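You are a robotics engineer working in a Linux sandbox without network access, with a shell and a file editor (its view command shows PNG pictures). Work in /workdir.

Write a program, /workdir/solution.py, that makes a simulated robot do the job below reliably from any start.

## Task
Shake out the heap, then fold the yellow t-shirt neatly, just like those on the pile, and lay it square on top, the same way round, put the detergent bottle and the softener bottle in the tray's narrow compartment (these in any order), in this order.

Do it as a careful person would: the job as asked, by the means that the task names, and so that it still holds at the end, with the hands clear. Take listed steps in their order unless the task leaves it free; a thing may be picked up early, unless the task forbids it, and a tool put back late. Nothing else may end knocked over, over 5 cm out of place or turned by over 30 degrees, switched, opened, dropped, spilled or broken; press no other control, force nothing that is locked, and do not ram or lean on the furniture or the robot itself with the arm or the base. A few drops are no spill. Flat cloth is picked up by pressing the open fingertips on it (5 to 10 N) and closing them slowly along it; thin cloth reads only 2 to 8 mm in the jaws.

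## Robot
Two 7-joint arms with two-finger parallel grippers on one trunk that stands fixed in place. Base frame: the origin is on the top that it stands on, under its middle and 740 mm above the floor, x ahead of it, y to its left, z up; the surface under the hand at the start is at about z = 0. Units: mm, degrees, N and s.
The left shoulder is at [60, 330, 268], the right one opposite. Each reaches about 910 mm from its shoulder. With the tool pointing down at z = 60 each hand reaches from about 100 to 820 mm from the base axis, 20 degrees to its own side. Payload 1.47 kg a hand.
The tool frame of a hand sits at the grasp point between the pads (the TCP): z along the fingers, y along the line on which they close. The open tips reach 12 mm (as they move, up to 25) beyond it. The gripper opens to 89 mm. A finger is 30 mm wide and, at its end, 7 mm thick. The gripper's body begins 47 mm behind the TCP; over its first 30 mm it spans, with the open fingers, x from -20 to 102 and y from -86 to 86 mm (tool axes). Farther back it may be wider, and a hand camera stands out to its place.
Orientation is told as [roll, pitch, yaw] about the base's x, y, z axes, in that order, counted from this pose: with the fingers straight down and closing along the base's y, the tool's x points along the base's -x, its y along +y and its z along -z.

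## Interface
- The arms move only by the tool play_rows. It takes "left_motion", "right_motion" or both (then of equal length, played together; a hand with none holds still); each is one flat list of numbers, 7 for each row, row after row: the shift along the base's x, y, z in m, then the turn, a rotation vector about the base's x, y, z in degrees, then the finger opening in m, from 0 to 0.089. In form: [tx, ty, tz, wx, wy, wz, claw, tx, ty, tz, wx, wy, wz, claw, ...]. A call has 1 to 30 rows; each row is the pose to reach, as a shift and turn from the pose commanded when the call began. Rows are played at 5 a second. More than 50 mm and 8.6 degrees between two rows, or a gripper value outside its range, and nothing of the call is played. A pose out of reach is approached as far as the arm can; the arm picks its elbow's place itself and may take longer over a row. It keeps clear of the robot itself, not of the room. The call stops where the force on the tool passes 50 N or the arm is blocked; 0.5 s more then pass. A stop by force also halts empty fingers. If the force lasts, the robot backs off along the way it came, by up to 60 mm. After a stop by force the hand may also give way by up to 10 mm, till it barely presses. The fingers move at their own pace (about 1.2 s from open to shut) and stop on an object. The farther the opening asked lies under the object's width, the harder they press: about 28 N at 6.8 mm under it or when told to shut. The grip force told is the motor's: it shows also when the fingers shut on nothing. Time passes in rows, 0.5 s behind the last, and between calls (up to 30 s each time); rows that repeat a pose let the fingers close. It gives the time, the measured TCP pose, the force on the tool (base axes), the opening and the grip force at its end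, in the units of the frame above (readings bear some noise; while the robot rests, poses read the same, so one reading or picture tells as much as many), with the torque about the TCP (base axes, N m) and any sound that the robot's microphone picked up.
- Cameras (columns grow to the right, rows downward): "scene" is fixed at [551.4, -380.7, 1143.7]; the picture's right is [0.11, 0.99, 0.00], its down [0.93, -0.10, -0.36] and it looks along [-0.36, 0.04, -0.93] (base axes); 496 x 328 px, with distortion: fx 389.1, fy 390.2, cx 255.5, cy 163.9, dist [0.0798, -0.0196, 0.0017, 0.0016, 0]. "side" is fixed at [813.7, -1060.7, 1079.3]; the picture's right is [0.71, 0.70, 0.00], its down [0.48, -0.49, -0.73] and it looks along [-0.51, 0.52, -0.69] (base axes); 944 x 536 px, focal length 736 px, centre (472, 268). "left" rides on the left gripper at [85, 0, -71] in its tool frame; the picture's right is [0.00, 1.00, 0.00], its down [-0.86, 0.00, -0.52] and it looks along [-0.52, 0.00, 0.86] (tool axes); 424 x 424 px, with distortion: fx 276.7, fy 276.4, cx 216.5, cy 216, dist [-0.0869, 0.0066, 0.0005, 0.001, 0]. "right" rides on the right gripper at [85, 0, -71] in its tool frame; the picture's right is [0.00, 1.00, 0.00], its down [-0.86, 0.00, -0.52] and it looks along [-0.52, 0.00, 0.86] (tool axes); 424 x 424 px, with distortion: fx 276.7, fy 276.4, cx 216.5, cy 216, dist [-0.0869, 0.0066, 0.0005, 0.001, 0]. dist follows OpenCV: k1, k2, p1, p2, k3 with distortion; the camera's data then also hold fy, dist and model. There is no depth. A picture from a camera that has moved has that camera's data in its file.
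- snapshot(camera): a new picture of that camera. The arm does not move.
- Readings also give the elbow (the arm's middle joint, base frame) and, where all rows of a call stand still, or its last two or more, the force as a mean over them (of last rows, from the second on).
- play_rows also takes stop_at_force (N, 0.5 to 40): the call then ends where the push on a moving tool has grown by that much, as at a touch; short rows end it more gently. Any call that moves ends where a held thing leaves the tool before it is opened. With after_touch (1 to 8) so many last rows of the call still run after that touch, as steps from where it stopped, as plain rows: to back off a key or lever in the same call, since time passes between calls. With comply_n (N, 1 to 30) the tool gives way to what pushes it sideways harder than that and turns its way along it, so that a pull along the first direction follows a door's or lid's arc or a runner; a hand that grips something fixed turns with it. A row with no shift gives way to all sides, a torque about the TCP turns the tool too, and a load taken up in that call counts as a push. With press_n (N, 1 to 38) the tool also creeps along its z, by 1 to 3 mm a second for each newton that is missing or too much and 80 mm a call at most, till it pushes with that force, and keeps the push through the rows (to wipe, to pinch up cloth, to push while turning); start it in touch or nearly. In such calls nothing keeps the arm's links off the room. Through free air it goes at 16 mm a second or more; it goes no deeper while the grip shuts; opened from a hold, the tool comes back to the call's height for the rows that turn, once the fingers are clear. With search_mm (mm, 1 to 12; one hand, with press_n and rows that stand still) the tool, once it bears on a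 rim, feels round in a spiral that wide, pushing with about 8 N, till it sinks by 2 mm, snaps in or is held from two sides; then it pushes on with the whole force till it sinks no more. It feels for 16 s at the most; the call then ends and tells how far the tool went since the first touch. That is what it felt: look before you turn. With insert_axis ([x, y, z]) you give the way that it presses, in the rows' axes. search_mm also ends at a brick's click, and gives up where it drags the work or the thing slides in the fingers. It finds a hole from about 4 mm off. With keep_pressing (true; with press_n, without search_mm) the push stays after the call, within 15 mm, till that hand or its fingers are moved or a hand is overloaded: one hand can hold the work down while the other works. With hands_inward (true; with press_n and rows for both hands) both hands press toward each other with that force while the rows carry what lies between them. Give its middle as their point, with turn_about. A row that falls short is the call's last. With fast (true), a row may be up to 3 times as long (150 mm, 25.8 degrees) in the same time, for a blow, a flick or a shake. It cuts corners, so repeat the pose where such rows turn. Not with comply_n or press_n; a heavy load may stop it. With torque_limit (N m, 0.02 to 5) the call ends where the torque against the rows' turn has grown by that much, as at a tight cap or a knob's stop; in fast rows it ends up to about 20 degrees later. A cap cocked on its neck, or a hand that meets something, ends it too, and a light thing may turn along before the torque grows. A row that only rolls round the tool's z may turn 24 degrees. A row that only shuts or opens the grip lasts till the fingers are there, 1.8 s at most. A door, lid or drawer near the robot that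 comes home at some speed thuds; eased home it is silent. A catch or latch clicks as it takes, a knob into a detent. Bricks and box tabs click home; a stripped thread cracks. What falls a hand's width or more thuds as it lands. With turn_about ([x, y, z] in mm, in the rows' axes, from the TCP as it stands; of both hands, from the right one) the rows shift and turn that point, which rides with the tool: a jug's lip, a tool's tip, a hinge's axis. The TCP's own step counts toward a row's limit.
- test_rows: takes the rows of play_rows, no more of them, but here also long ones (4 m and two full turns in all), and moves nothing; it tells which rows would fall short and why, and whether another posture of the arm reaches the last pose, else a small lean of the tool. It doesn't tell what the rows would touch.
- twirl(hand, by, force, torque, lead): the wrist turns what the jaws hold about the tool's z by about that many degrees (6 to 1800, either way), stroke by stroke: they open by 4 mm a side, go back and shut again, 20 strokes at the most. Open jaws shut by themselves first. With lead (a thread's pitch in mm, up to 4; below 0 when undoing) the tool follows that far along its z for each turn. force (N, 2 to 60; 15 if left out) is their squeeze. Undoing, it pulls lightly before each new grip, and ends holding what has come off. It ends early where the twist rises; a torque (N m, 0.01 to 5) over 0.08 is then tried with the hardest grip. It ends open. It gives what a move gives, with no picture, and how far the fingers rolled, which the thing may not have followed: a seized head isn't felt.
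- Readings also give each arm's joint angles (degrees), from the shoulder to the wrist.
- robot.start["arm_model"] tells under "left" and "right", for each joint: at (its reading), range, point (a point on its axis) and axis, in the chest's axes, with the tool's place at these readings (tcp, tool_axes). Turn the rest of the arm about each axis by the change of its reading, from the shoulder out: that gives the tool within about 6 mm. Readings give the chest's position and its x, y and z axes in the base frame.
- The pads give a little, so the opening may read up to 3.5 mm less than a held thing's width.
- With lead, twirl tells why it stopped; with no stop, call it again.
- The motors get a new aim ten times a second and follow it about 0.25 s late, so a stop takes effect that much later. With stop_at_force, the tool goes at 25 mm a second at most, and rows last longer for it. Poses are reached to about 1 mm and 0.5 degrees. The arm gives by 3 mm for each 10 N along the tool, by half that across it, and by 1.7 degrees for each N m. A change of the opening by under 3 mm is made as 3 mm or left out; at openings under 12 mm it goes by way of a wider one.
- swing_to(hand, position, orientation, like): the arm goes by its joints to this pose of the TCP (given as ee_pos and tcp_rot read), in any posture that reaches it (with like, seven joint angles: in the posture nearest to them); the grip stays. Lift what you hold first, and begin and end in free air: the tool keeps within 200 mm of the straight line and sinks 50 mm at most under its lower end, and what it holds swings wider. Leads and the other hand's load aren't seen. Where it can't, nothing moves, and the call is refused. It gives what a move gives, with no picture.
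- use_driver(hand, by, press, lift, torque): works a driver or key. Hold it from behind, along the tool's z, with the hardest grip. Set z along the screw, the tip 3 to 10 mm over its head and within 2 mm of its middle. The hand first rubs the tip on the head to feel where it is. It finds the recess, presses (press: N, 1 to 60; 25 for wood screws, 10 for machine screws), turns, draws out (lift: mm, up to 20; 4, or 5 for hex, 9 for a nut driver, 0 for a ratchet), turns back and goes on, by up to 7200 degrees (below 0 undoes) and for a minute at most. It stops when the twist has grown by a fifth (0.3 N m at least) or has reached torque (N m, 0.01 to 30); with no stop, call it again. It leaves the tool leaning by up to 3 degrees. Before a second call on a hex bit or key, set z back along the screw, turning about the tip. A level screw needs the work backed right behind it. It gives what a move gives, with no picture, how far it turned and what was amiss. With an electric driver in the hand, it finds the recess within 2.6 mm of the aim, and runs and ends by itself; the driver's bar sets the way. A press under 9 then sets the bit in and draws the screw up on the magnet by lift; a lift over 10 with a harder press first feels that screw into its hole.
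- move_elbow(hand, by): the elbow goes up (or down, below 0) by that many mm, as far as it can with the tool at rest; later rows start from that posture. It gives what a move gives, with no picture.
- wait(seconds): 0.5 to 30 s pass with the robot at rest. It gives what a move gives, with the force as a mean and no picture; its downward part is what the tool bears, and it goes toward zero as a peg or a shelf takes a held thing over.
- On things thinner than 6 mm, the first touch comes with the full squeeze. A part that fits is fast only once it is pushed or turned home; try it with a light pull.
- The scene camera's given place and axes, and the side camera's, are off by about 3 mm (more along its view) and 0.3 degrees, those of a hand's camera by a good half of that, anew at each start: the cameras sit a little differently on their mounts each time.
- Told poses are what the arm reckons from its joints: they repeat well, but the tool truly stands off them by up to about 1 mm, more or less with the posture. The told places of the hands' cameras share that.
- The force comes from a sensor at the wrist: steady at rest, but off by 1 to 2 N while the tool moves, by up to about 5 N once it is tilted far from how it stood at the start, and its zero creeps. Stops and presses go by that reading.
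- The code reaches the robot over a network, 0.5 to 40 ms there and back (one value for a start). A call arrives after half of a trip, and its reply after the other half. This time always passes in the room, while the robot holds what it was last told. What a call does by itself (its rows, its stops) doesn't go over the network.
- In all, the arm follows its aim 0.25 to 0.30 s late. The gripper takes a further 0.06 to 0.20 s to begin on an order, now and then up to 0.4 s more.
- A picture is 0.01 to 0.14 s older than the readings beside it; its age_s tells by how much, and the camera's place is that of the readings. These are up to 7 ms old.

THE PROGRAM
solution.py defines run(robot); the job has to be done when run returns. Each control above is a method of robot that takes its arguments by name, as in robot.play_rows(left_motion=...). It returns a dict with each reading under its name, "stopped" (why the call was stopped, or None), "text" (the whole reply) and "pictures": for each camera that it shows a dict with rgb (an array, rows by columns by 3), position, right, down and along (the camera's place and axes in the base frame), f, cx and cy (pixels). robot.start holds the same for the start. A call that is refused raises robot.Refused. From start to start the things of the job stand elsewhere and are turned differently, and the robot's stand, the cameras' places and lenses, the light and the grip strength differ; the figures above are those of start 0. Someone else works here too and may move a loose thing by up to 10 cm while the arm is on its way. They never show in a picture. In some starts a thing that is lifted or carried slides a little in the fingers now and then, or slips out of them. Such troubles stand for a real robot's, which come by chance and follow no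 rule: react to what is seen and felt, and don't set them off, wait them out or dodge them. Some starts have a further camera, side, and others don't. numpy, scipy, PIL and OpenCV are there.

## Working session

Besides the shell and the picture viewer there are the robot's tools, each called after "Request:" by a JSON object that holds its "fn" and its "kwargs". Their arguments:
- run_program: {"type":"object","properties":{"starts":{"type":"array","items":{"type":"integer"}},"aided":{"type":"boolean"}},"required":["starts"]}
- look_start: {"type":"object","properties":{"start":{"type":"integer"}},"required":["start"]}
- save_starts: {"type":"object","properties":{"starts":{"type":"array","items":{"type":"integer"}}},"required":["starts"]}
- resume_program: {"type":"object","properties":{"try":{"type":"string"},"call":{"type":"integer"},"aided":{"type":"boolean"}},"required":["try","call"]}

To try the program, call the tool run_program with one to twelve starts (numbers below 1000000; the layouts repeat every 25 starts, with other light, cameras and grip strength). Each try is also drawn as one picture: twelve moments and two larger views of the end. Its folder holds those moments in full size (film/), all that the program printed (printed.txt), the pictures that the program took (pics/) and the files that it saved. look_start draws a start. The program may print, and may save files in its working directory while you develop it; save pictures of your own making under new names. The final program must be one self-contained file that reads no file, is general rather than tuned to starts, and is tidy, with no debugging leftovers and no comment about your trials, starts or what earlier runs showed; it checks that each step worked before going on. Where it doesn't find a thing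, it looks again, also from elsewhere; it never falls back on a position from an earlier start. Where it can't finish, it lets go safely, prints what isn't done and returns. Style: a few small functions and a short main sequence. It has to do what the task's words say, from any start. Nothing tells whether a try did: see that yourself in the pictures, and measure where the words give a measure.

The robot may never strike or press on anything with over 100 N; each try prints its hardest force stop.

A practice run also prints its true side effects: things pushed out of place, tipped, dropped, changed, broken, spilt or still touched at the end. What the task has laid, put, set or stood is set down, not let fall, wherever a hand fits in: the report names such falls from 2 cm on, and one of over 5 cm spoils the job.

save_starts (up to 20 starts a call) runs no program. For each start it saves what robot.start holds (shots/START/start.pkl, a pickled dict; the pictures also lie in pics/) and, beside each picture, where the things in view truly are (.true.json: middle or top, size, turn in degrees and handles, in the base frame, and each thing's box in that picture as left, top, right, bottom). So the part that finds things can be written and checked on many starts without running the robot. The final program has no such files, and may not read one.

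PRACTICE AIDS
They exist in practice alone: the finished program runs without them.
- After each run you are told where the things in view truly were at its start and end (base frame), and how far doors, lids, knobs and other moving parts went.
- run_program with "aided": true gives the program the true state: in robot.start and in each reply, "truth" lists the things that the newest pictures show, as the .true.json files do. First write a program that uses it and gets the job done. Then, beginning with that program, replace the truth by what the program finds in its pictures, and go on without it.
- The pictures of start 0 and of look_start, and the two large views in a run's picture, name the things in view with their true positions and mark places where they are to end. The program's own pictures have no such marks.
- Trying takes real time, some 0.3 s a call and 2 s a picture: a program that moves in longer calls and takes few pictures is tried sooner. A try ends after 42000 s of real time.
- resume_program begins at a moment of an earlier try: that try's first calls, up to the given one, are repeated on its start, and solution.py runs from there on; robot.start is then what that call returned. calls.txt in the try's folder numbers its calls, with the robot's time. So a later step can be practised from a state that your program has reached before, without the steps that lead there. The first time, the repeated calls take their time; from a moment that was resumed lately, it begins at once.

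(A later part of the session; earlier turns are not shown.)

View /workdir/dev/v036a.png

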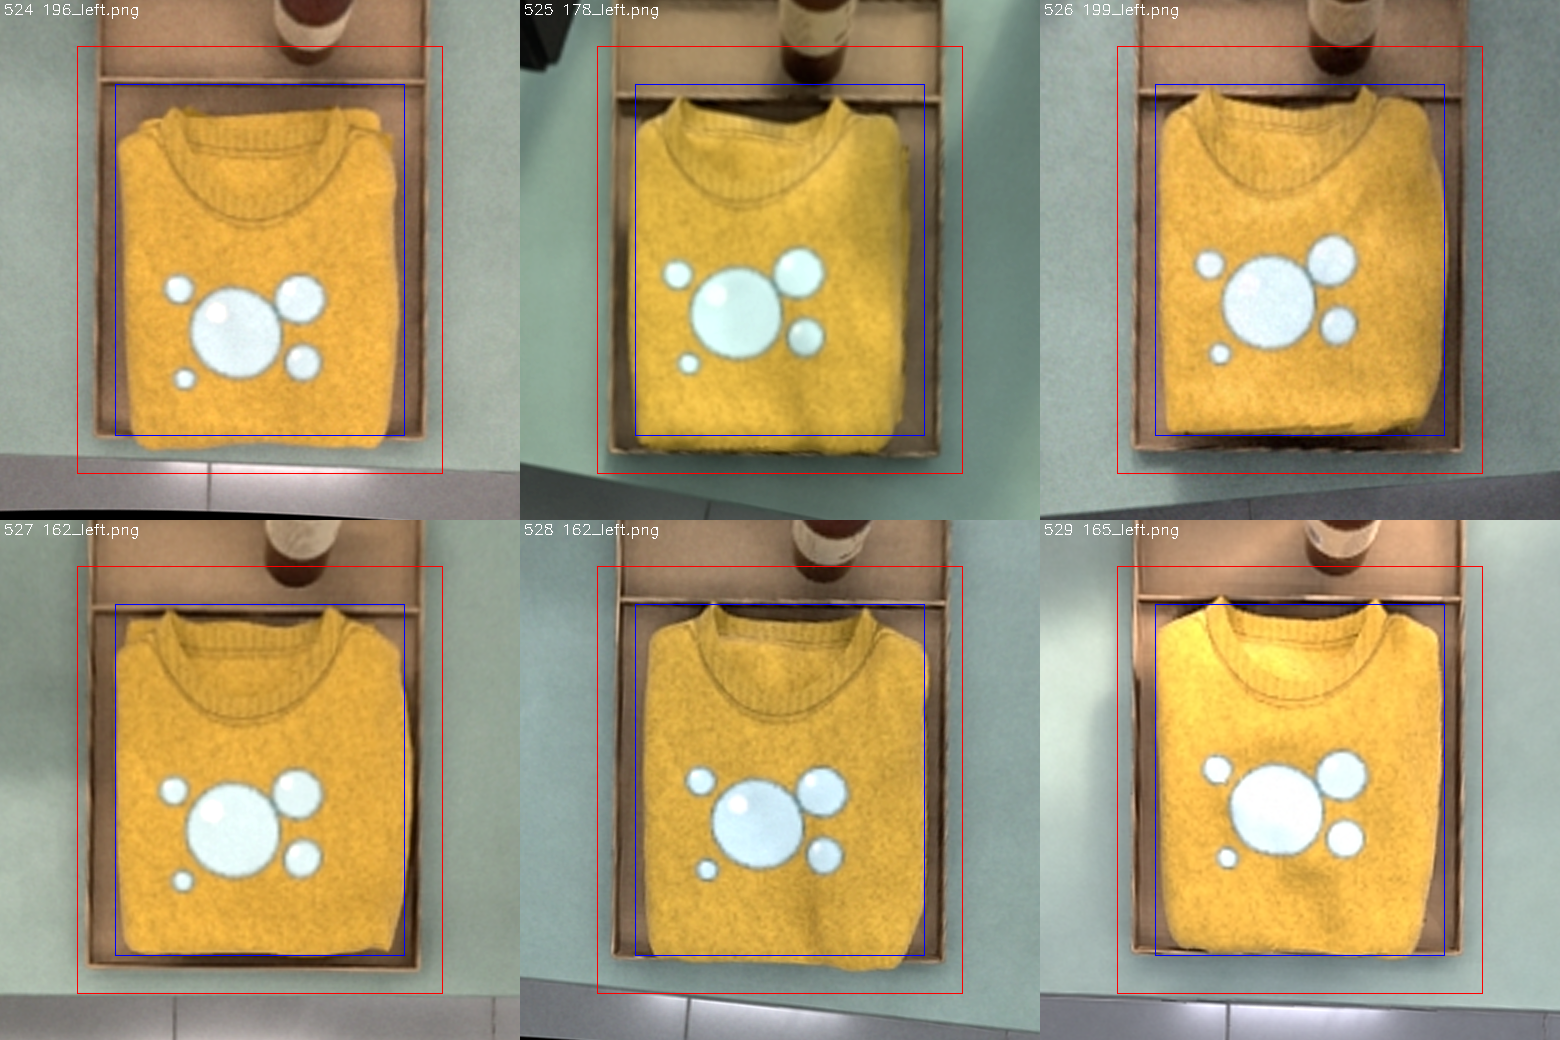

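View /workdir/dev/v036b.png

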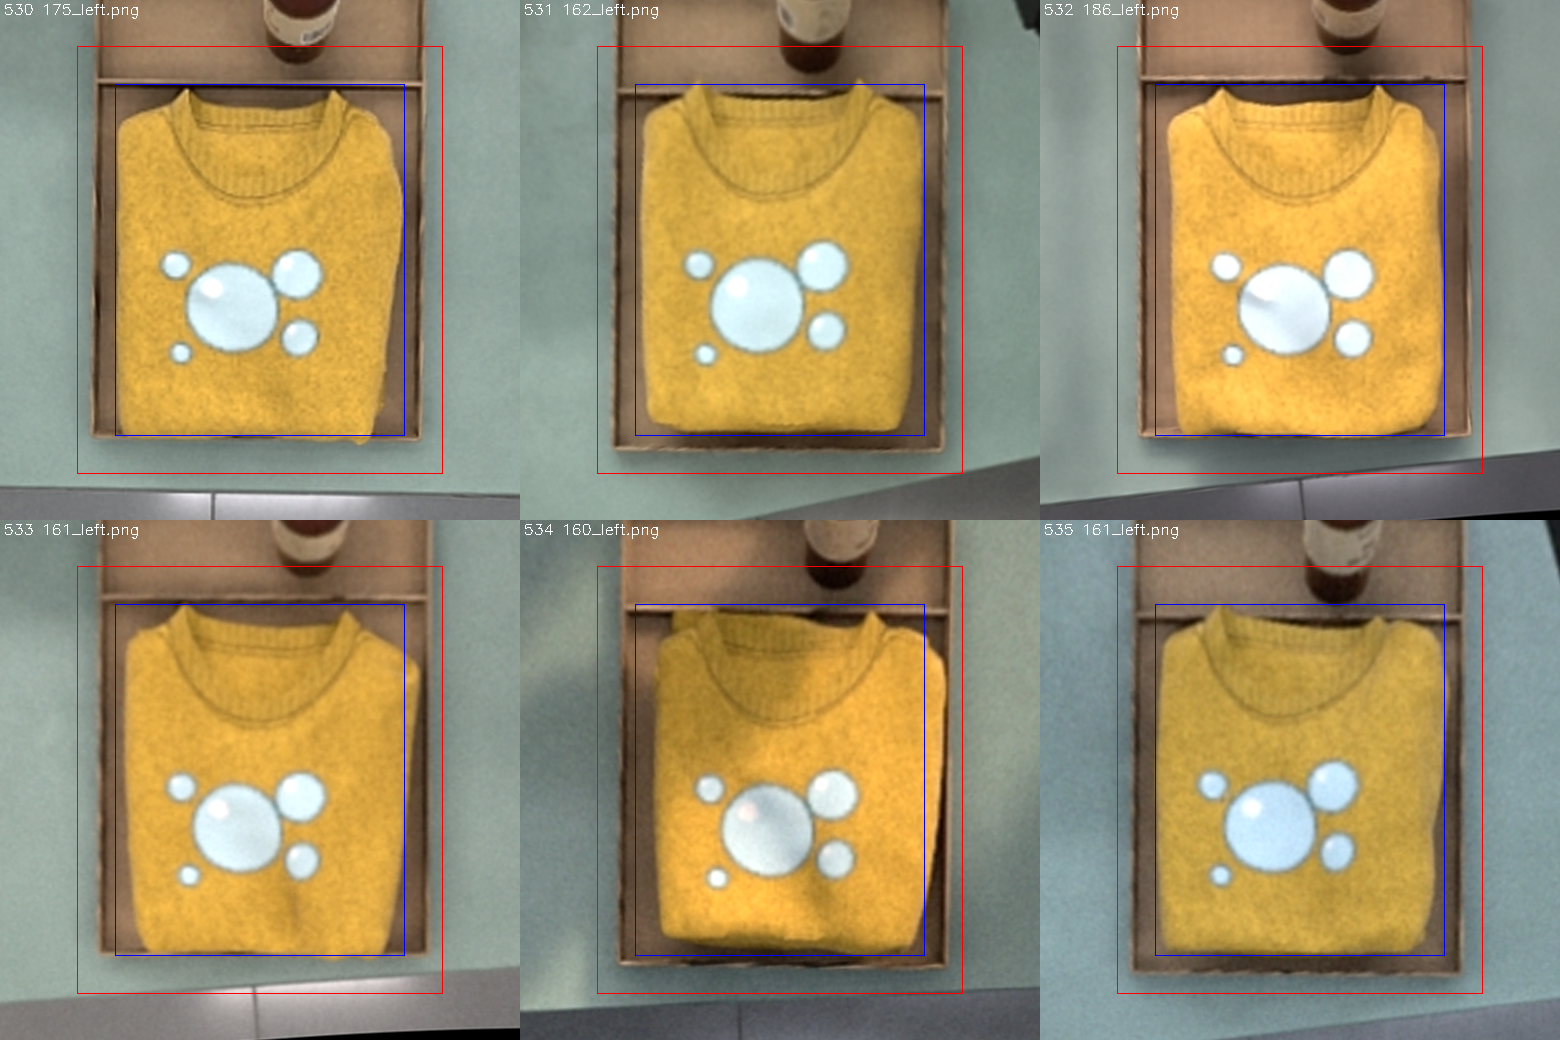

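```bash
cd /workdir; sed -n 1,440p solution.py
```

```text
"""Shakes out a t-shirt, folds it onto the pile in the tray and stands two bottles beside it.

Lengths are in mm, angles in degrees, places in the base frame. The shirt is stretched by its
cuffs, laid flat by its hem and halved. Then it is lifted by one side fold and rolled onto the
pile, which makes the other side fold.
"""
from contextlib import suppress

import cv2
import numpy as np
from numpy.linalg import norm
from scipy import ndimage as ndi
from scipy.spatial.transform import Rotation as Rot

HANDS = ('left', 'right')
SHOULDER = {'left': np.array([60, 330, 268.0]), 'right': np.array([60, -330, 268.0])}
CAMERA = np.array([85, 0, -71.0])    # a hand's camera in its tool frame
FINGER = 25                          # nearly shut fingertips beyond the TCP
OPEN = 89
CREEP, SLOW, BRISK, FAST = (10, 8), (45, 8), (70, 12), (100, 22)    # mm and degrees a row
TWISTED = 30                         # roll of the upper arm that calls for a new posture
SHIRT_ATTEMPTS, BOTTLE_ATTEMPTS = 8, 30
UP, LEFT, LEVEL = np.array([0, 0, 1.0]), np.array([0, 1.0, 0]), np.zeros(3)
LEANS = np.array(sorted(range(-56, 70), key=abs))
LEAN_GRID = np.array(sorted(((x, y, 0) for x in range(-60, 61, 2) for y in range(-60, 61, 2)), key=norm))

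SHIRT_WIDTH = 315
FOLDED_WIDTH, FOLDED_LENGTH, PILE_TOP = 189, 229, 46
BULGE = 19                           # how far a pinched fold spreads once it lies flat
TRAY_WIDTH, TRAY_RIM, NARROW_MIDDLE = 240, 16, 38
BOTTLE_WIDTH, BOTTLE_SHOULDER, BOTTLE_TOP, CAP_WIDTH = 48, 88, 127, 25
BOTTLE_GRIP, CARRY, ABOVE_BOTTLE = 68, 103, 165    # heights of the fingertips
BOTTLES = {'softener bottle': ('pink', 'pink', 'white'),    # the body's shade and hue, and the cap
           'detergent bottle': ('dark', 'brown', 'orange')}


class Failed(Exception):
    """A step did not work out."""


def require(condition, problem):
    if not condition:
        raise Failed(problem)


# ---------------------------------------------------------------- geometry

def vec(x, y, z=0):
    return np.array([x, y, z], float)


def flat(p):
    return vec(p[0], p[1])


def unit(v):
    return v / (norm(v, axis=-1, keepdims=True) + 1e-9)


def leftward(v):
    return np.cross(UP, v)


def frame(v):
    return np.array([v, leftward(v)])


def heading(v):
    return np.degrees(np.arctan2(v[1], v[0]))


def toward(angle):
    return vec(np.cos(np.radians(angle)), np.sin(np.radians(angle)))


def wrap(angle):
    return (angle + 180) % 360 - 180


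def tilt(lean):
    return Rot.from_rotvec([lean[1], -lean[0], 0], degrees=True)


def tool(yaw, lean):
    """Tool axes: the camera on the side `yaw`, the fingers leaning toward `lean` by its length."""
    return tilt(lean) * Rot.from_euler('xz', [180, yaw], degrees=True)


def wrist(hand, tip, lean):
    """The wrist's middle seen from the shoulder, and the tool's axis; for one lean or many."""
    size = norm(lean, axis=-1, keepdims=True) + 1e-9
    axis = np.cos(np.radians(size)) * UP - np.sin(np.radians(size)) * lean / size
    return tip + axis * (247 + FINGER) - SHOULDER[hand], axis


def strain(hand, tip, leans):
    """For each lean, by how much the arm overreaches or swings its elbow back toward the wall."""
    upper_arm, forearm, wrist_offset = 298, 351, 76
    joint, axis = wrist(hand, tip, leans)
    out = unit(joint * (1, 1, 0))
    joint = joint - wrist_offset * unit(out - (out * axis).sum(1, keepdims=True) * axis)
    reach = norm(joint, axis=1)
    bend = np.arccos(np.clip((upper_arm ** 2 + reach ** 2 - forearm ** 2) / (2 * upper_arm * reach), -1, 1))
    rise = np.arctan2(joint[:, 2], (joint * out).sum(1)) + bend
    return np.maximum([185 - reach, reach - 628, -85 - upper_arm * np.cos(rise)], 0).sum(0)


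def at(hand, tip, yaw=None, grip=None, lean=LEVEL):
    """A waypoint (fingertips, yaw, lean, opening), leaning as much more as the reach demands."""
    out = unit(flat(tip - SHOULDER[hand]))
    leans = lean + out * LEANS[:, None]
    return tip, heading(out) if yaw is None else yaw, leans[np.argmin(strain(hand, tip, leans))], grip


def crowded(tips):
    return len(tips) == 2 and norm(tips['left'] - tips['right']) < 190


def together(tips, yaws, grip):
    """Waypoints for one hand or both; hands that are close lean apart to keep the wrists clear."""
    leans = dict.fromkeys(tips, LEVEL)
    if crowded(tips):
        gap = flat(tips['left'] - tips['right'])
        apart = unit(gap) * np.clip((185 - norm(gap)) / 4, 0, 8)
        choices = {'left': LEAN_GRID - apart, 'right': LEAN_GRID + apart}
        best = np.argmin(sum(strain(hand, tips[hand], choices[hand]) for hand in HANDS))
        leans = {hand: choices[hand][best] for hand in HANDS}
    return {hand: at(hand, tips[hand], yaws[hand], grip, leans[hand]) for hand in tips}


def jaws_along(hand, tip, direction):
    """The yaw nearest to the wrist's middle with which the jaws close along `direction`."""
    out = heading(tip - SHOULDER[hand])
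    return out + (heading(direction) - out) % 180 - 90


def looking(eye, direction, down):
    """The waypoint that puts a hand's camera at `eye`, looking so many degrees down."""
    yaw, lean = direction + 180, toward(direction) * (59 - down)
    return eye + tool(yaw, lean).apply(FINGER * UP - CAMERA), yaw, lean, OPEN


def shifted(waypoint, shift):
    return waypoint[0] + shift, *waypoint[1:]


MIDDLE_VIEW = looking(vec(560, -280, 565), 180, 63)
END_VIEW = looking(vec(480, -560, 480), 180, 72)
TRAY_VIEW = looking(vec(470, 155, 480), 180, 75)
SHIFTS = vec(0, 0), vec(-60, 60, 30), vec(40, -50, 30)    # of the views, to look again from elsewhere
MIDWAY, GATE = vec(410, -330), vec(285, -115)    # the bottles' way, wide of the right arm's base
FREE_SPOT = vec(380, -200)
LEFT_ASIDE = at('left', vec(370, 480, 330), grip=OPEN)


# ---------------------------------------------------------------- arms

class Arms:
    """Moves the hands through waypoints. None in a waypoint keeps the value before it."""

    def __init__(self, robot):
        self.robot, self.state = robot, dict(robot.start)
        self.grip = dict.fromkeys(HANDS, OPEN)

    def read(self, hand, name):
        return np.array(self.state[f'{hand}_{name}'], float)

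    def axes(self, hand):
        return Rot.from_euler('xyz', self.read(hand, 'tcp_rot'), degrees=True) * tool(180, LEVEL)

    def pose(self, hand):
        axes = self.axes(hand)
        z = axes.apply(UP)
        lean = unit(flat(z)) * np.degrees(np.arccos(min(-z[2], 1)))
        yaw = heading((tilt(lean).inv() * axes).apply([1, 0, 0]))
        return self.read(hand, 'ee_pos') + FINGER * z, yaw, lean, self.grip[hand]

    def tip(self, hand):
        return self.pose(hand)[0]

    def yaw(self, hand):
        return self.pose(hand)[1]

    def holds(self, hand):
        return 1.3 < self.read(hand, 'grip_width') - self.grip[hand] < 15

    def picture(self, camera):
        return self.robot.snapshot(camera=camera)['pictures'][camera]

    def call(self, control, **arguments):
        try:
            reply = getattr(self.robot, control)(**arguments)
        except self.robot.Refused as refusal:
            with suppress(self.robot.Refused):    # a call that was broken off may have moved the arms
                self.state.update(self.robot.wait(seconds=0.5))
            raise Failed(refusal) from refusal
        self.state.update(reply)
        return reply['stopped']

    def play(self, rows, **options):
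        """Plays poses as rows. Tells whether a wanted touch ended them; any other stop fails."""
        for first in range(0, max(map(len, rows.values())), 30):
            motion = {}
            for hand, poses in rows.items():
                start, back = self.read(hand, 'ee_pos'), self.axes(hand).inv()
                numbers = []
                for tip, yaw, lean, self.grip[hand] in poses[first:first + 30]:
                    axes = tool(yaw, lean)
                    shift = tip - FINGER * axes.apply(UP) - start
                    numbers += [*shift / 1000, *(axes * back).as_rotvec(degrees=True), self.grip[hand] / 1000]
                motion[hand + '_motion'] = list(map(float, numbers))
            stopped = self.call('play_rows', **motion, **options)
            if stopped:
                require('stop_at_force' in options, stopped)
                return True
        return False

    def move(self, pace, ways, **options):
        """Takes the hands through their lists of waypoints in step."""
        rows = {hand: [self.pose(hand)] for hand in ways}
        for k in range(max(map(len, ways.values()))):
            ends = {hand: [old if new is None else new for old, new in zip(rows[hand][-1], way[min(k, len(way) - 1)])]
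                    for hand, way in ways.items()}
            least = max(norm(ends[hand][0] - rows[hand][-1][0]) for hand in ways) // pace[0]
            for count in range(max(int(least), 1), 200):
                legs = {hand: between(hand, rows[hand][-1], ends[hand], count) for hand in ways}
                if all(within(pace, a, b) for leg in legs.values() for a, b in zip(leg, leg[1:])):
                    break
            for hand in ways:
                rows[hand] += legs[hand][1:]
        return self.play({hand: poses[1:] for hand, poses in rows.items()}, fast=pace[0] > 50, **options)

    def unwind(self, hand):
        """Brings an arm whose upper arm has rolled far round back to its plain posture."""
        swivel, _, roll, *_ = self.read(hand, 'joint angles').tolist()
        if abs(roll) > TWISTED:
            with suppress(Failed):    # where it cannot, the arm stays as it is
                self.call('swing_to', hand=hand, position=self.read(hand, 'ee_pos').tolist(),
                          orientation=self.read(hand, 'tcp_rot').tolist(), like=[swivel + roll, 0, 0, 90, 0, 90, 0])


def between(hand, start, end, count):
    """The start and `count` poses on to the end; the wrist never rolls through its joint's limit."""
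    side = [heading(wrist(hand, pose[0], pose[2])[0]) for pose in (start, end)]
    roll = wrap(side[1] - side[0]) + wrap(end[1] - side[1]) - wrap(start[1] - side[0])
    return [start] + [at(hand, start[0] + t * (end[0] - start[0]), start[1] + t * roll, end[3],
                         start[2] + t * (end[2] - start[2])) for t in np.arange(1, count + 1) / count]


def within(pace, start, end):
    a, b = tool(*start[1:3]), tool(*end[1:3])
    step = end[0] - start[0] - FINGER * (b.apply(UP) - a.apply(UP))
    return norm(step) <= pace[0] and np.degrees((b * a.inv()).magnitude()) <= pace[1]


class Pair:
    """Both hands, holding one cloth, moved by the point midway between them."""

    def __init__(self, arms, span=None):
        gap = flat(arms.tip('left') - arms.tip('right'))
        self.arms, self.span, self.turn = arms, span or norm(gap), heading(gap)
        self.middle = (arms.tip('left') + arms.tip('right')) / 2
        self.yaws = {hand: arms.yaw(hand) - self.turn for hand in HANDS}

    def move(self, pace, middles, turn=None):
        by = 0 if turn is None else wrap(turn - self.turn) / len(middles)
        steps = []
        for self.middle in middles:
            self.turn += by
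            half = toward(self.turn) * self.span / 2
            steps.append(together({'left': self.middle + half, 'right': self.middle - half},
                                  {hand: self.turn + self.yaws[hand] for hand in HANDS}, 0))
        self.arms.move(pace, {hand: [step[hand] for step in steps] for hand in HANDS})
        require(all(map(self.arms.holds, HANDS)), 'the shirt left a hand')
        require(all(norm(self.arms.tip(hand) - steps[-1][hand][0]) < 40 for hand in HANDS), 'a hand fell short')

    def stretch(self):
        for _ in range(7):
            pull = (self.arms.read('right', 'ft_force') - self.arms.read('left', 'ft_force')) @ toward(self.turn) / 2
            if pull > 1.5:
                break
            self.span += 30 if pull < 0.6 else 15
            self.move(SLOW, [self.middle])
        self.span -= 10


# ---------------------------------------------------------------- seeing

CELL = 2.0
GRID = np.stack(np.meshgrid(np.arange(-260, 720, CELL), np.arange(-860, 460, CELL), [0.0], indexing='ij'), -1)[:, :, 0]
ANYWHERE = np.ones(GRID.shape[:2], bool)
WORK_AREA = GRID[..., 1] < -12
TABLE = (abs(GRID[..., 0] - 395) < 250) & (abs(GRID[..., 1] + 240) < 580)
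TRAY_AREA = abs(GRID[..., 1] - 160) < 220


def project(picture, points):
    axes = np.array([picture['right'], picture['down'], picture['along']])
    local = (points - np.array(picture['position'])) @ axes.T
    depth = np.where(local[..., 2] > 1, local[..., 2], np.nan)
    x, y = local[..., 0] / depth, local[..., 1] / depth
    k1, k2, p1, p2, k3 = picture.get('dist', np.zeros(5))
    r2 = np.where(x * x + y * y < 2.2, x * x + y * y, np.nan)
    gain = 1 + r2 * (k1 + r2 * (k2 + r2 * k3))
    u = picture['f'] * (x * gain + 2 * p1 * x * y + p2 * (r2 + 2 * x * x)) + picture['cx']
    v = picture.get('fy', picture['f']) * (y * gain + p1 * (r2 + 2 * y * y) + 2 * p2 * x * y) + picture['cy']
    return np.nan_to_num(np.stack([u, v], -1), nan=-99).astype(np.float32)


def from_above(picture, height):
    """The picture's colours on the grid, taken to lie at that height; black where unseen."""
    pixels = project(picture, GRID + height * UP)
    rgb = cv2.remap(picture['rgb'], pixels[..., 0], pixels[..., 1], cv2.INTER_LINEAR)
    return cv2.GaussianBlur(rgb.astype(np.float32), (0, 0), 0.7)


def yellow(rgb):
    r, g, b = np.moveaxis(rgb, -1, 0)
    return (b + 2 < 0.28 * (r + g)) & (g > 0.58 * r) & (r > g)


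def wooden(rgb):
    r, g, b = np.moveaxis(rgb + 3, -1, 0)
    return (r > 1.25 * b) & (g > 0.55 * r) & (r > 1.05 * g)


def table_colour(picture):
    """The table top is the least red thing in view."""
    pixels = cv2.blur(picture['rgb'], (7, 7)).reshape(-1, 3) + 4.0
    pixels = pixels[pixels[:, 1] > 0.5 * np.median(pixels[:, 1])]
    order = np.argsort(pixels[:, 0] / pixels[:, 1])
    return np.median(pixels[order[len(order) // 10:len(order) // 3]], 0)


def bottle_colours(picture, height):
    """Masks of the bottles' colours, judged against the table top to cancel the light's tint."""
    r, g, b = np.moveaxis(np.log((from_above(picture, height) + 4) / table_colour(picture)), -1, 0)
    red, blue = r - g, b - g
    earthy = abs(blue + 0.2) < 0.3
    return {'white': (abs(red - 0.2) < 0.13) & (abs(blue) < 0.17) & (g > -0.8),
            'pink': (abs(red - 0.58) < 0.25) & (blue > 0),
            'orange': (red > 0.1) & (blue < 0.3 * g - 0.22),
            'brown': earthy & (red > 0.5),
            'dark': earthy & (red > np.interp(g, [-1.1, -0.3], [0.3, 0.5]))}


def largest(mask):
    labels, _ = ndi.label(ndi.binary_opening(mask))
    return ndi.binary_fill_holes(labels == 1 + np.argmax(np.bincount(labels.ravel(), minlength=2)[1:]))


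def area(mask):
    return mask.sum() * CELL ** 2


def edges(points, direction, trim=0.15):
    """The median near and far edges of a cloth along `direction`."""
    require(len(points) > 100, 'an edge of the shirt is missing')
    along, lane = points @ direction, (points @ leftward(direction) // 6).astype(int)
    lanes = np.unique(lane)
    lanes = lanes[int(trim * len(lanes)):len(lanes) - int(trim * len(lanes))]
    return np.median(ndi.minimum(along, lane, lanes)), np.median(ndi.maximum(along, lane, lanes))


def match(mask, depth, angles, size, allowed=ANYWHERE):
    """Fits an edge pattern to the mask's outline and gives (score, origin, direction).

    depth(along, across) is how far a point lies inside the pattern, NaN where it has no say.
    """
    best = -1, LEVEL, LEVEL
    if not mask.any():
        return best
    window = np.s_[max(rows.min() - 10, 0):rows.max() + 10, max(columns.min() - 10, 0):columns.max() + 10]
    half = int(size / CELL)
    image = np.pad(mask[window] * np.float32(2) - 1, half, constant_values=-1)
    x, y = np.mgrid[-half:half + 1, -half:half + 1] * CELL
    for direction in map(toward, angles):
        inside = np.nan_to_num(depth(direction[0] * x + direction[1] * y, direction[0] * y - direction[1] * x), nan=99)
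        weight = np.where(abs(inside) < 20, np.clip(inside / 3, -1, 1), 0).astype(np.float32)
        score = cv2.matchTemplate(image, weight, cv2.TM_CCORR) / abs(weight).sum() * allowed[window]
        if score.max() > best[0]:
            best = score.max(), GRID[window][np.unravel_index(score.argmax(), score.shape)], direction
    return best


def square_end(width, length):
    return lambda along, across: np.where(along < length, np.minimum(along, width / 2 - abs(across)), np.nan)


def collar_end(along, across):
    outline = np.interp(abs(across), [0, 35, 48, 54, 62, 135], [16, 12, 0, 0, 12, 43])
    return np.where(abs(across) < 95, along - outline, np.nan)


class Shirt:
    """The yellow cloth in a picture: its outline, its points and the print on its chest."""

    def __init__(self, picture, height=3, region=WORK_AREA):
        cloth = yellow(from_above(picture, height)) & region
        self.mask = largest(cloth)
        self.points = GRID[self.mask]
        self.print = ndi.binary_opening(self.mask & ~cloth)
        self.face_up = area(largest(self.print)) > 1500

    def chest(self):
        """The middle of the print."""
        require(self.face_up, 'the front of the shirt does not show')
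        return GRID[self.print].mean(0)

    def tip(self, side):
        """The corner that sticks out most toward that side, and the way in from it."""
        points = self.points[norm(self.points - flat(SHOULDER['right']), axis=1) > 215]
        require(len(points) > 500, 'the shirt is not to be seen')
        offsets = points - points.mean(0)
        out = norm(offsets, axis=1) + offsets @ side
        tip = points[(out > out.max() - 2.5) & (norm(points - points[out.argmax()], axis=1) < 40)].mean(0)
        return tip, unit(points[norm(points - tip, axis=1) < 22].mean(0) - tip)

    def middle(self, origin, direction, distance):
        """The middle and the width of the cloth that far from the origin."""
        line, across = origin + direction * distance, leftward(direction)
        near, far = edges(self.points[abs((self.points - line) @ direction) < 20], across)
        return line + across * ((near + far) / 2 - line @ across), far - near


def find_tray(picture):
    """The middle of the narrow compartment and the tray's direction from there."""
    tray = largest(wooden(from_above(picture, TRAY_RIM)) & TRAY_AREA)
    score, end, along = match(tray, square_end(TRAY_WIDTH, 110), range(-35, 36), 180)
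    require(score > 0.7, 'the tray is not to be seen')
    return end + along * NARROW_MIDDLE, along


class Pile:
    """The shirts on the tray: their middle, and their bounds and top print in the tray's axes."""

    def __init__(self, picture, height):
        origin, self.along = find_tray(picture)
        shirt, axes = Shirt(picture, height, TRAY_AREA), frame(self.along)
```

```bash
cd /workdir; sed -n 441,880p solution.py
```

```text
        require(area(shirt.mask) > 0.7 * FOLDED_WIDTH * FOLDED_LENGTH, 'the pile is not to be seen')
        far, sides = (edges(shirt.points - origin, axis, 0.25) for axis in axes)
        self.middle = origin + (far[1] - FOLDED_LENGTH / 2, np.mean(sides)) @ axes
        self.bounds = np.percentile((shirt.points - origin) @ axes.T, [0.2, 99.8], axis=0)
        self.chest = axes @ (shirt.chest() - origin)


def share(mask, width):
    """How much of a disc of that width, round each cell, the mask fills."""
    reach = np.arange(-15, 16) * CELL
    disc = np.clip((width / 2 - np.hypot(*np.meshgrid(reach, reach))) / CELL + 0.5, 0, 1)
    return cv2.filter2D(mask.astype(np.float32), -1, disc / disc.sum())


def find_standing(picture, name, region):
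    """The best score for that bottle's cap standing above its shoulder, and its foot there."""
    body, hue, cap = BOTTLES[name]
    top, shoulder = (bottle_colours(picture, height) for height in (BOTTLE_TOP, BOTTLE_SHOULDER))
    fits = [share(top[cap], CAP_WIDTH), share(shoulder[body] | shoulder[cap], BOTTLE_WIDTH),
            share(shoulder[body], BOTTLE_WIDTH) / 0.4, share(shoulder[hue], BOTTLE_WIDTH) / 0.3]
    score = np.prod(np.clip(fits, 0, 1), 0) * region
    return score.max(), GRID[score >= 0.99 * score.max()].mean(0)


def find_lying(picture, name, region):
    """The best score for that bottle lying, its middle there and the direction of its cap."""
    body, _, cap = BOTTLES[name]
    colours = bottle_colours(picture, BOTTLE_WIDTH / 2 + 6)
    solid = share(share(colours[body], 18) > 0.01, 18) > 0.99    # closes the gaps that highlights leave
    parts = {54: (share(colours[cap], CAP_WIDTH) - share(colours[cap], 60)) / 0.7,
             33: share(solid, CAP_WIDTH) / 0.7, -44: share(solid, BOTTLE_WIDTH)}
    best = 0, LEVEL, LEVEL
    for axis in map(toward, range(0, 360, 4)):
        fits = [np.roll(fit, np.round(-place * axis[:2] / CELL).astype(int), (0, 1)) for place, fit in parts.items()]
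        score = np.prod(np.clip(fits, 0, 1), 0) * region
        if score.max() > best[0]:
            best = score.max(), GRID[score >= 0.99 * score.max()].mean(0), axis
    return best


# ---------------------------------------------------------------- handling cloth

def pinch(arms, grips, opening):
    """Presses the open fingertips on the cloth at each hand's (point, yaw) and shuts them."""
    tips, yaws = ({hand: grip[i] for hand, grip in grips.items()} for i in (0, 1))
    ways = {hand: [pose] for hand, pose in together({h: tips[h] + 80 * UP for h in tips}, yaws, opening).items()}
    if crowded(tips):
        ways['left'].insert(0, at('left', tips['left'] + vec(40, 150, 140), yaws['left'], opening))
    arms.move(FAST, ways)
    poses = together(tips, yaws, opening)
    for force in (7, 9, 10):
        arms.move(SLOW, {hand: [(tip + UP * hover(yaw, lean, opening), yaw, lean, opening)]
                         for hand, (tip, yaw, lean, _) in poses.items()})
        gather(arms, poses, range(opening, 12, -8), force)
        for hand in poses:
            gather(arms, [hand], [0], force)
        poses = {hand: pose for hand, pose in poses.items() if not arms.holds(hand)}
        if not poses:
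            return
        opening += 8
        arms.move(SLOW, {hand: [(None, None, None, opening), (arms.tip(hand) + 25 * UP, None, None, None)] for hand in poses})
    raise Failed('the fingers do not catch the cloth')


def gather(arms, hands, openings, force):
    """Closes the fingers along the cloth while they press on it."""
    with suppress(Failed):    # their opening tells afterwards whether they caught it
        arms.play({hand: [(*arms.pose(hand)[:3], opening) for opening in openings] for hand in hands}, press_n=force)


def hover(yaw, lean, opening):
    """How high the fingertips' middle is when their lowest corner is just clear of the cloth."""
    x, y = tool(yaw, lean).apply(np.eye(3)[:2])
    return 3 + 15 * abs(x[2]) + (opening / 2 + 7) * abs(y[2])


def shake(arms, hands, by, times):
    poses = {hand: arms.pose(hand) for hand in hands}
    arms.play({hand: [(tip - drop * UP, *rest) for drop in (by, 0) * times] for hand, (tip, *rest) in poses.items()}, fast=True)


def let_go(arms, hands, away=vec(0, 0, 100), opening=30):
    arms.move(SLOW, {hand: [(None, None, None, opening)] for hand in hands})
    tips, yaws = {hand: arms.tip(hand) + away for hand in hands}, {hand: arms.yaw(hand) for hand in hands}
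    ways = {hand: [(arms.tip(hand) + 35 * UP, None, None, None), pose] for hand, pose in together(tips, yaws, opening).items()}
    if crowded(tips):
        ways['left'].append(at('left', tips['left'] + vec(0, 150, 60), yaws['left']))
    arms.move(BRISK, ways)


def put_down(arms):
    """After a mishap: lowers any held cloth onto the free part of the table and lets go."""
    hands = [hand for hand in HANDS if arms.grip[hand] < OPEN]
    if any(map(arms.holds, hands)):
        middle = np.mean([arms.tip(hand) for hand in hands], 0)
        ways = [together({hand: arms.tip(hand) - middle + goal for hand in hands}, {hand: arms.yaw(hand) for hand in hands}, None)
                for goal in (middle + 40 * UP, vec(370, -250, middle[2] + 40), vec(355, -250, 40))]
        arms.move(SLOW, {hand: [way[hand] for way in ways] for hand in hands})
    if hands:
        let_go(arms, hands)


# ---------------------------------------------------------------- the shirt

def survey(arms, view=MIDDLE_VIEW, shift=SHIFTS[0]):
    """Takes both hands up out of the way and gives the right hand's picture."""
    arms.move(FAST, {'left': [shifted(TRAY_VIEW, shift)], 'right': [shifted(view, shift)]})
    for hand in HANDS:
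        arms.unwind(hand)
    return arms.picture('right')


def look_at_tray(arms, find, *arguments):
    """What `find` makes of the left hand's picture of the tray, looking from elsewhere if need be."""
    for shift in SHIFTS:
        if norm(arms.tip('left') - TRAY_VIEW[0] - shift) > 30:
            arms.move(FAST, {'left': [shifted(TRAY_VIEW, shift)]})
        try:
            return find(arms.picture('left'), *arguments)
        except Failed as unseen:
            problem = unseen
    raise problem


def take_a_corner(arms, side, by_tray):
    """The right hand pinches a corner on that side of the shirt, or takes it back off the tray."""
    middle, end = (Shirt(survey(arms, view), 20) for view in (MIDDLE_VIEW, END_VIEW))
    points = GRID[largest(middle.mask | end.mask)]
    if len(points) < 2000:
        require(by_tray, 'the shirt is not to be seen')
        points = Shirt(arms.picture('left'), PILE_TOP, TRAY_AREA).points
        require(len(points), 'the shirt is not to be seen')
        arms.move(FAST, {'left': [LEFT_ASIDE]})
        right_side = points[points[:, 1] < points[:, 1].min() + 90].mean(0)
        return pinch(arms, {'right': (right_side + (PILE_TOP + 16) * UP, 0)}, 34)
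    eye = vec(points[:, 0].mean() + 80, points[np.argmax(points @ side), 1], 380)
    arms.move(FAST, {'left': [LEFT_ASIDE if side[1] > 0 else TRAY_VIEW],
                     'right': [looking(eye, 180 + 60 * side[1], 70)]})
    arms.unwind('right')
    tip, inward = Shirt(arms.picture('right')).tip(0.6 * side)
    pinch(arms, {'right': (tip + 7 * inward, jaws_along('right', tip, inward))}, 30)


def round_base(start, end, radius, height):
    """A point on the way from start to end that keeps the right hand off its own base."""
    base = flat(SHOULDER['right'])
    return base + radius * unit(unit(flat(start) - base) + unit(flat(end) - base)) + height * UP


def shake_out(arms):
    """Shakes the shirt by the held corner, takes the corner farthest from it, and lays it stretched."""
    top, corner = vec(400, -330, 625), arms.tip('right')
    arms.move(BRISK, {'right': [(corner + vec(60, 0, 300), None, None, 0), at('right', round_base(corner, top, 330, 590)), at('right', top, 0)]})
    shake(arms, ['right'], 90, 2)
    trail = [vec(360, -90, 565), vec(360, -90, 475), vec(360, -260, 235), vec(360, -540, 65)]
    arms.move(BRISK, {'right': [at('right', point, 20) for point in trail], 'left': [at('left', vec(340, 220, 420), -50, OPEN)]})
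    require(arms.holds('right'), 'the shirt left the hand')
    arms.move(FAST, {'left': [looking(vec(350, -130, 420), 110, 100)]})
    tip, inward = Shirt(arms.picture('left')).tip(4 * LEFT)
    span = norm(flat(tip - arms.tip('right'))) - 35
    require(span > 200, 'the shirt does not unfold')
    pinch(arms, {'left': (tip + 16 * inward, jaws_along('left', tip, inward))}, 34)
    spread(Pair(arms, span))


def spread(pair):
    """Stretches the shirt between the hands and lays it down, drawing it toward the robot."""
    pair.move(BRISK, [vec(430, -270, 395)], 90)
    pair.stretch()
    pair.move(BRISK, [vec(x, -280, z) for x, z in ((510, 395), (510, 315), (400, 145), (215, TRAY_RIM + 6))])
    let_go(pair.arms, HANDS, vec(60, 0, 110))


def find_hem(arms):
    """The hem's middle and the direction up the shirt. Spreads the shirt anew till the hem shows."""
    for tries_left in (2, 1, 0):
        shirt = Shirt(survey(arms))
        score, hem, up = match(shirt.mask, square_end(SHIRT_WIDTH, 130), range(150, 211, 2), 215)
        if score > 0.8:
            return shirt.middle(hem, up, 35)[0] - 35 * up, up
        require(tries_left, 'the hem does not show')
        # Of a shirt spread by its diagonal, the far corner and the end farther from it are the cuffs.
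        far = shirt.tip(vec(2, 0))
        end = max(shirt.tip(4 * LEFT), shirt.tip(-4 * LEFT), key=lambda corner: norm(corner[0] - far[0]))
        corners = dict(zip(HANDS, sorted((far, end), key=lambda corner: -corner[0][1])))
        require(corners['left'][0][1] > -330, 'the shirt does not unfold')
        pinch(arms, {hand: (tip + 14 * inward, jaws_along(hand, tip, inward)) for hand, (tip, inward) in corners.items()}, 34)
        pair = Pair(arms)
        pair.span -= 25
        pair.move(BRISK, [flat(pair.middle) + 150 * UP])
        spread(pair)


def lay_flat(arms):
    """Lifts the shirt by its hem, shakes it and lays it flat with the collar toward the robot."""
    hem, up = find_hem(arms)
    middle, half = hem + 30 * up, leftward(up) * 112
    pinch(arms, {'left': (middle - half, heading(up) - 90), 'right': (middle + half, heading(up) + 90)}, 30)
    pair, start = Pair(arms), vec(190, -255)
    pair.move(BRISK, [(flat(pair.middle) + vec(260, -255)) / 2 + 270 * UP, vec(260, -255, 490)], 90)
    shake(arms, HANDS, 55, 2)
    pair.move(SLOW, [start + 450 * UP])
    pair.move((55, 12), [start + vec(x, 0, z) for x, z in ((0, 424), (60, 379), (170, 284), (305, 149), (424, 20))])
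    let_go(arms, HANDS, vec(-110, 0, 130))
    return Shirt(survey(arms))


def halve(arms, shirt):
    """Lifts the flat shirt across its middle and lays it down with the hem under the collar.

    Gives the print's place from the collar, which tells the collar once the hem lies beneath it.
    """
    chest = shirt.chest()
    score, collar, down = match(shirt.mask, collar_end, range(-14, 15, 2), 120, abs(GRID[..., 1] - chest[1]) < 45)
    require(score > 0.7, 'the collar does not show')
    middle, width = shirt.middle(collar, down, FOLDED_LENGTH - 4)
    require(abs(width - SHIRT_WIDTH) < 25, 'the shirt does not lie flat')
    down = unit(middle - collar)
    half, yaw = leftward(down) * (width / 2 - 32), heading(down) - 90
    pinch(arms, {'left': (middle + half, yaw), 'right': (middle - half, yaw)}, 34)
    pair = Pair(arms)
    pair.move(BRISK, [flat(pair.middle) + 140 * UP, vec(250, -240, 290)], 90)
    shake(arms, HANDS, 30, 1)
    pair.move(SLOW, [vec(x, -240, z) for x, z in ((225, 250), (290, 200), (385, 100), (490, 14))])
    let_go(arms, HANDS)
    return frame(down) @ (chest - collar)


def stack(arms, chest):
    """Lifts the halved shirt by its left side fold and rolls it onto the pile, which it gives."""
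    shirt = Shirt(survey(arms), 8)
    score, end, up = match(shirt.mask, square_end(SHIRT_WIDTH, 45), range(165, 196), 170)
    down, width = -up, shirt.middle(end, up, 25)[1]
    collar = shirt.chest() - chest @ frame(down)
    length, aside = frame(down) @ (end - collar)
    require(score > 0.8 and abs(length - FOLDED_LENGTH) < 18 and abs(aside) < 22 and width < SHIRT_WIDTH + 40,
            'the shirt is not folded in half')
    pile = look_at_tray(arms, Pile, PILE_TOP - 8)
    fold = collar + leftward(down) * (FOLDED_WIDTH / 2 - BULGE)
    near, far, opening = 45, length - 17, 52
    pinch(arms, {'left': (fold + near * down + 3 * UP, heading(down)), 'right': (fold + far * down + 3 * UP, heading(down))}, opening)
    goal, left = pile.middle + pile.along * ((near + far - length) / 2 - 6) + PILE_TOP * UP, leftward(pile.along)
    pair = Pair(arms)
    pair.move(SLOW, [flat(pair.middle) + vec(0, 70, 150), flat(pair.middle) + vec(0, 170, 390)])
    pair.move(BRISK, [(pair.middle + goal + 350 * UP) / 2, goal + 139 * left + 341 * UP], heading(pile.along) + 180)
    shake(arms, HANDS, 20, 1)
    out = (84, 293), (-16, 218), (-116, 143), (-168, 115)
    back = (-125, 161), (-60, 164), (-8, 102), (16, 51), (57, 24)
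    for way in (out, back):
        pair.move(SLOW, [goal + left * y + UP * z for y, z in way])
    let_go(arms, HANDS, 120 * UP, 40)
    return pile


def check_stack(arms, before):
    """Makes sure that the shirt covers the pile as it was, the same way round; gives the new pile."""
    survey(arms)
    after = look_at_tray(arms, Pile, PILE_TOP + 12)
    require(abs(after.bounds - before.bounds).max() < 22 and abs(after.chest - before.chest).max() < 24,
            'the shirt does not lie square on the pile')
    return after


def pat_down(arms, pile):
    """Pats the three folds of the top shirt flat with the left hand's fingertips."""
    inside, clear = FOLDED_WIDTH / 2 - 24, PILE_TOP + 60
    side = [(along, inside) for along in (-85, -30, 30, 88)]
    for spot in side + [(90, 0)] + [(along, -across) for along, across in reversed(side)]:
        point = pile.middle + spot @ frame(pile.along)
        arms.move(BRISK, {'left': [at('left', point + z * UP, heading(pile.along), 14) for z in (clear, clear - 30)]})
        arms.move(CREEP, {'left': [at('left', point + (PILE_TOP - 4) * UP, heading(pile.along))]}, stop_at_force=7)
        arms.move(SLOW, {'left': [at('left', point + clear * UP, heading(pile.along))]})


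def fold_shirt(arms):
    """Folds the shirt onto the pile, starting again whenever a step does not work out.

    Till the front shows, a new start is made from the left end: a true corner hangs lowest and
    so comes to lie there, and taking that side first turns the shirt over.
    """
    side, by_tray = -LEFT, False
    for _ in range(SHIRT_ATTEMPTS):
        try:
            take_a_corner(arms, side, by_tray)
            side, by_tray = vec(-0.5, 1), False
            shake_out(arms)
            shirt = lay_flat(arms)
            if shirt.face_up:
                side = -LEFT
            chest = halve(arms, shirt)
            by_tray = True
            pile = stack(arms, chest)
            pat_down(arms, check_stack(arms, pile))
            check_stack(arms, pile)
            return
        except Failed as problem:
            print('Starting the shirt again:', problem)
            with suppress(Failed):
                put_down(arms)
    raise Failed('the shirt could not be folded neatly onto the pile')


# ---------------------------------------------------------------- the bottles

def look_around(arms, shift):
    """Three pictures that cover the table, and the feet of the bottles that they show standing."""
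    pictures = [survey(arms, END_VIEW, shift), arms.picture('left'), survey(arms, MIDDLE_VIEW, shift)]
    best = {name: ranked(pictures, find_standing, name)[0] for name in BOTTLES}
    return pictures, {name: foot for name, (score, foot) in best.items() if score > 0.5}


def ranked(pictures, find, name):
    """What `find` tells of that bottle in each picture, the best fit first."""
    return sorted((find(picture, name, TABLE) for picture in pictures), key=lambda fit: -fit[0])


def look_closely(arms, name, place, radius):
    """The foot of the bottle that should stand within that radius, under the right hand."""
    score, foot = find_standing(arms.picture('right'), name, norm(GRID - place, axis=-1) < radius)
    require(score > 0.3, f'the {name} does not stand where it should')
    return foot


def make_room(arms, place):
    """Takes the left hand away if the right one is to work near the tray."""
    if place[1] > MIDWAY[1]:
        arms.move(FAST, {'left': [LEFT_ASIDE], 'right': [at('right', MIDWAY + 300 * UP)]})


def grip_bottle(arms):
    arms.play({'right': [(*arms.pose('right')[:3], BOTTLE_WIDTH + play) for play in (8, -8, -8)]})
    require(arms.holds('right'), 'the fingers missed it')


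def take_bottle(arms, name, foot, others):
    """Grips the bottle from above, with the jaws clear of the others, and lifts it a little."""
    make_room(arms, foot)
    near = [other - foot for other in others if norm(other - foot) < 130]
    yaw = jaws_along('right', foot, leftward(near[0]) if near else vec(1, 0))
    for _ in range(5):
        arms.move(FAST, {'right': [at('right', foot + ABOVE_BOTTLE * UP, yaw, BOTTLE_WIDTH + 34)]})
        aim, foot = foot, look_closely(arms, name, foot, 150)
        if norm(foot - aim) < 10:
            break
    blocked = arms.move(SLOW, {'right': [at('right', foot + z * UP, yaw) for z in (ABOVE_BOTTLE - 25, BOTTLE_GRIP)]}, stop_at_force=6)
    require(not blocked, 'the fingers met something on their way down')
    grip_bottle(arms)
    arms.move(SLOW, {'right': [at('right', foot + CARRY * UP, yaw)]})


def carry(arms, points, yaw):
    arms.move(SLOW, {'right': [at('right', point + CARRY * UP, yaw) for point in points]})
    require(arms.holds('right'), 'it left the hand')


def stand_in_tray(arms, name, offset):
    """Carries the held bottle to the narrow compartment and stands it that far left of the middle."""
    here = flat(arms.tip('right'))
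    onward = [point for point in (MIDWAY, GATE) if point[1] > here[1] + 60]
    carry(arms, [here] + (onward or [vec(here[0], GATE[1])]), 90)
    tray, along = look_at_tray(arms, find_tray)
    slot = tray + leftward(along) * offset
    arms.move(FAST, {'left': [LEFT_ASIDE]})
    carry(arms, [tray - 170 * leftward(along), slot], heading(along) + 90)
    set_down(arms)
    look_closely(arms, name, slot, 20)


def set_down(arms):
    """Lowers a held bottle till it stands, lets go and rises clear of it."""
    here = flat(arms.tip('right'))
    if arms.holds('right') and arms.grip['right'] < BOTTLE_WIDTH:
        arms.move(CREEP, {'right': [(here + 10 * UP, None, None, None)]}, stop_at_force=3)
    arms.play({'right': [(*arms.pose('right')[:3], BOTTLE_WIDTH + play) for play in (12, 32)]})
    arms.move(SLOW, {'right': [(here + (ABOVE_BOTTLE + 25) * UP, None, None, None)]})


def stand_up(arms, name, place):
    """Looks straight down at the bottle. If it lies, stands it on the free table and says so."""
    make_room(arms, place)
    arms.move(FAST, {'right': [looking(place + 400 * UP, heading(SHOULDER['right'] - place), 85)]})
    picture, region = arms.picture('right'), norm(GRID - place, axis=-1) < 120
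    score, middle, axis = find_lying(picture, name, region)
    if score < max(0.48, find_standing(picture, name, region)[0] - 0.3):
        return False
    high, low = (at('right', middle + z * UP, heading(axis), BOTTLE_WIDTH + 28, -20 * axis) for z in (ABOVE_BOTTLE + 35, 11))
    arms.move(FAST, {'right': [high, (middle + 65 * UP, *low[1:])]})
    if arms.move(SLOW, {'right': [low]}, stop_at_force=6):
        arms.move(SLOW, {'right': [(arms.tip('right') + 5 * UP, None, None, None)]})
    grip_bottle(arms)
    turn = [(FREE_SPOT + z * UP, 120, lean * toward(120), None) for z, lean in ((60, -20), (100, 70))]
    arms.move(SLOW, {'right': [(middle + 45 * UP, None, None, None), *turn]})
    set_down(arms)
    return True


def stand_up_fallen(arms, pictures, feet):
    """Looks wherever a bottle seems to lie, stands up the first that does and gives its name."""
    for name in BOTTLES:
        for score, place, _ in ranked(pictures, find_lying, name):
            if score > (0.45 if name in feet else 0.15) and stand_up(arms, name, place):
                return name
    return None


def stow_bottles(arms):
    """Stands both bottles in the narrow compartment, always the one nearer to it first."""
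    waiting, slots, mishaps = set(BOTTLES), [28, -62], 0
    for _ in range(BOTTLE_ATTEMPTS):
        try:
            pictures, feet = look_around(arms, SHIFTS[mishaps // 2 % len(SHIFTS)])
            fallen = (mishaps or waiting - set(feet)) and stand_up_fallen(arms, pictures, feet)
            if fallen:
                waiting.add(fallen)
                continue
            require(waiting & set(feet), 'no bottle is to be seen')
            name = max(waiting & set(feet), key=lambda name: feet[name][1] + 0.3 * feet[name][0])
            take_bottle(arms, name, feet.pop(name), feet.values())
            stand_in_tray(arms, name, slots[-len(waiting)])
            waiting.remove(name)
            mishaps = 0
        except Failed as problem:
            print('Going for a bottle again:', problem)
            mishaps += 1
            if arms.tip('right')[2] < ABOVE_BOTTLE:
                with suppress(Failed):
                    set_down(arms)
        if not waiting:
            return
    raise Failed(f'the {" and the ".join(waiting)} could not be put in the tray')


def run(robot):
    arms = Arms(robot)
    for step in (fold_shirt, stow_bottles, survey):
        try:
            step(arms)
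        except Failed as problem:
            print('Not done:', problem)
```

```bash
cd /workdir; for s in 531 532 524; do echo "== $s"; grep -n "press_n" runs/036_start$s/calls.txt | cut -c1-110 | head -40; done; head -5 runs/036_start532/calls.txt | cut -c1-200
```

```text
== 531
== 532
== 524
1 3.2 s play_rows
2 5.5 s swing_to
3 5.5 s snapshot
4 7.1 s play_rows
5 7.1 s snapshot
```

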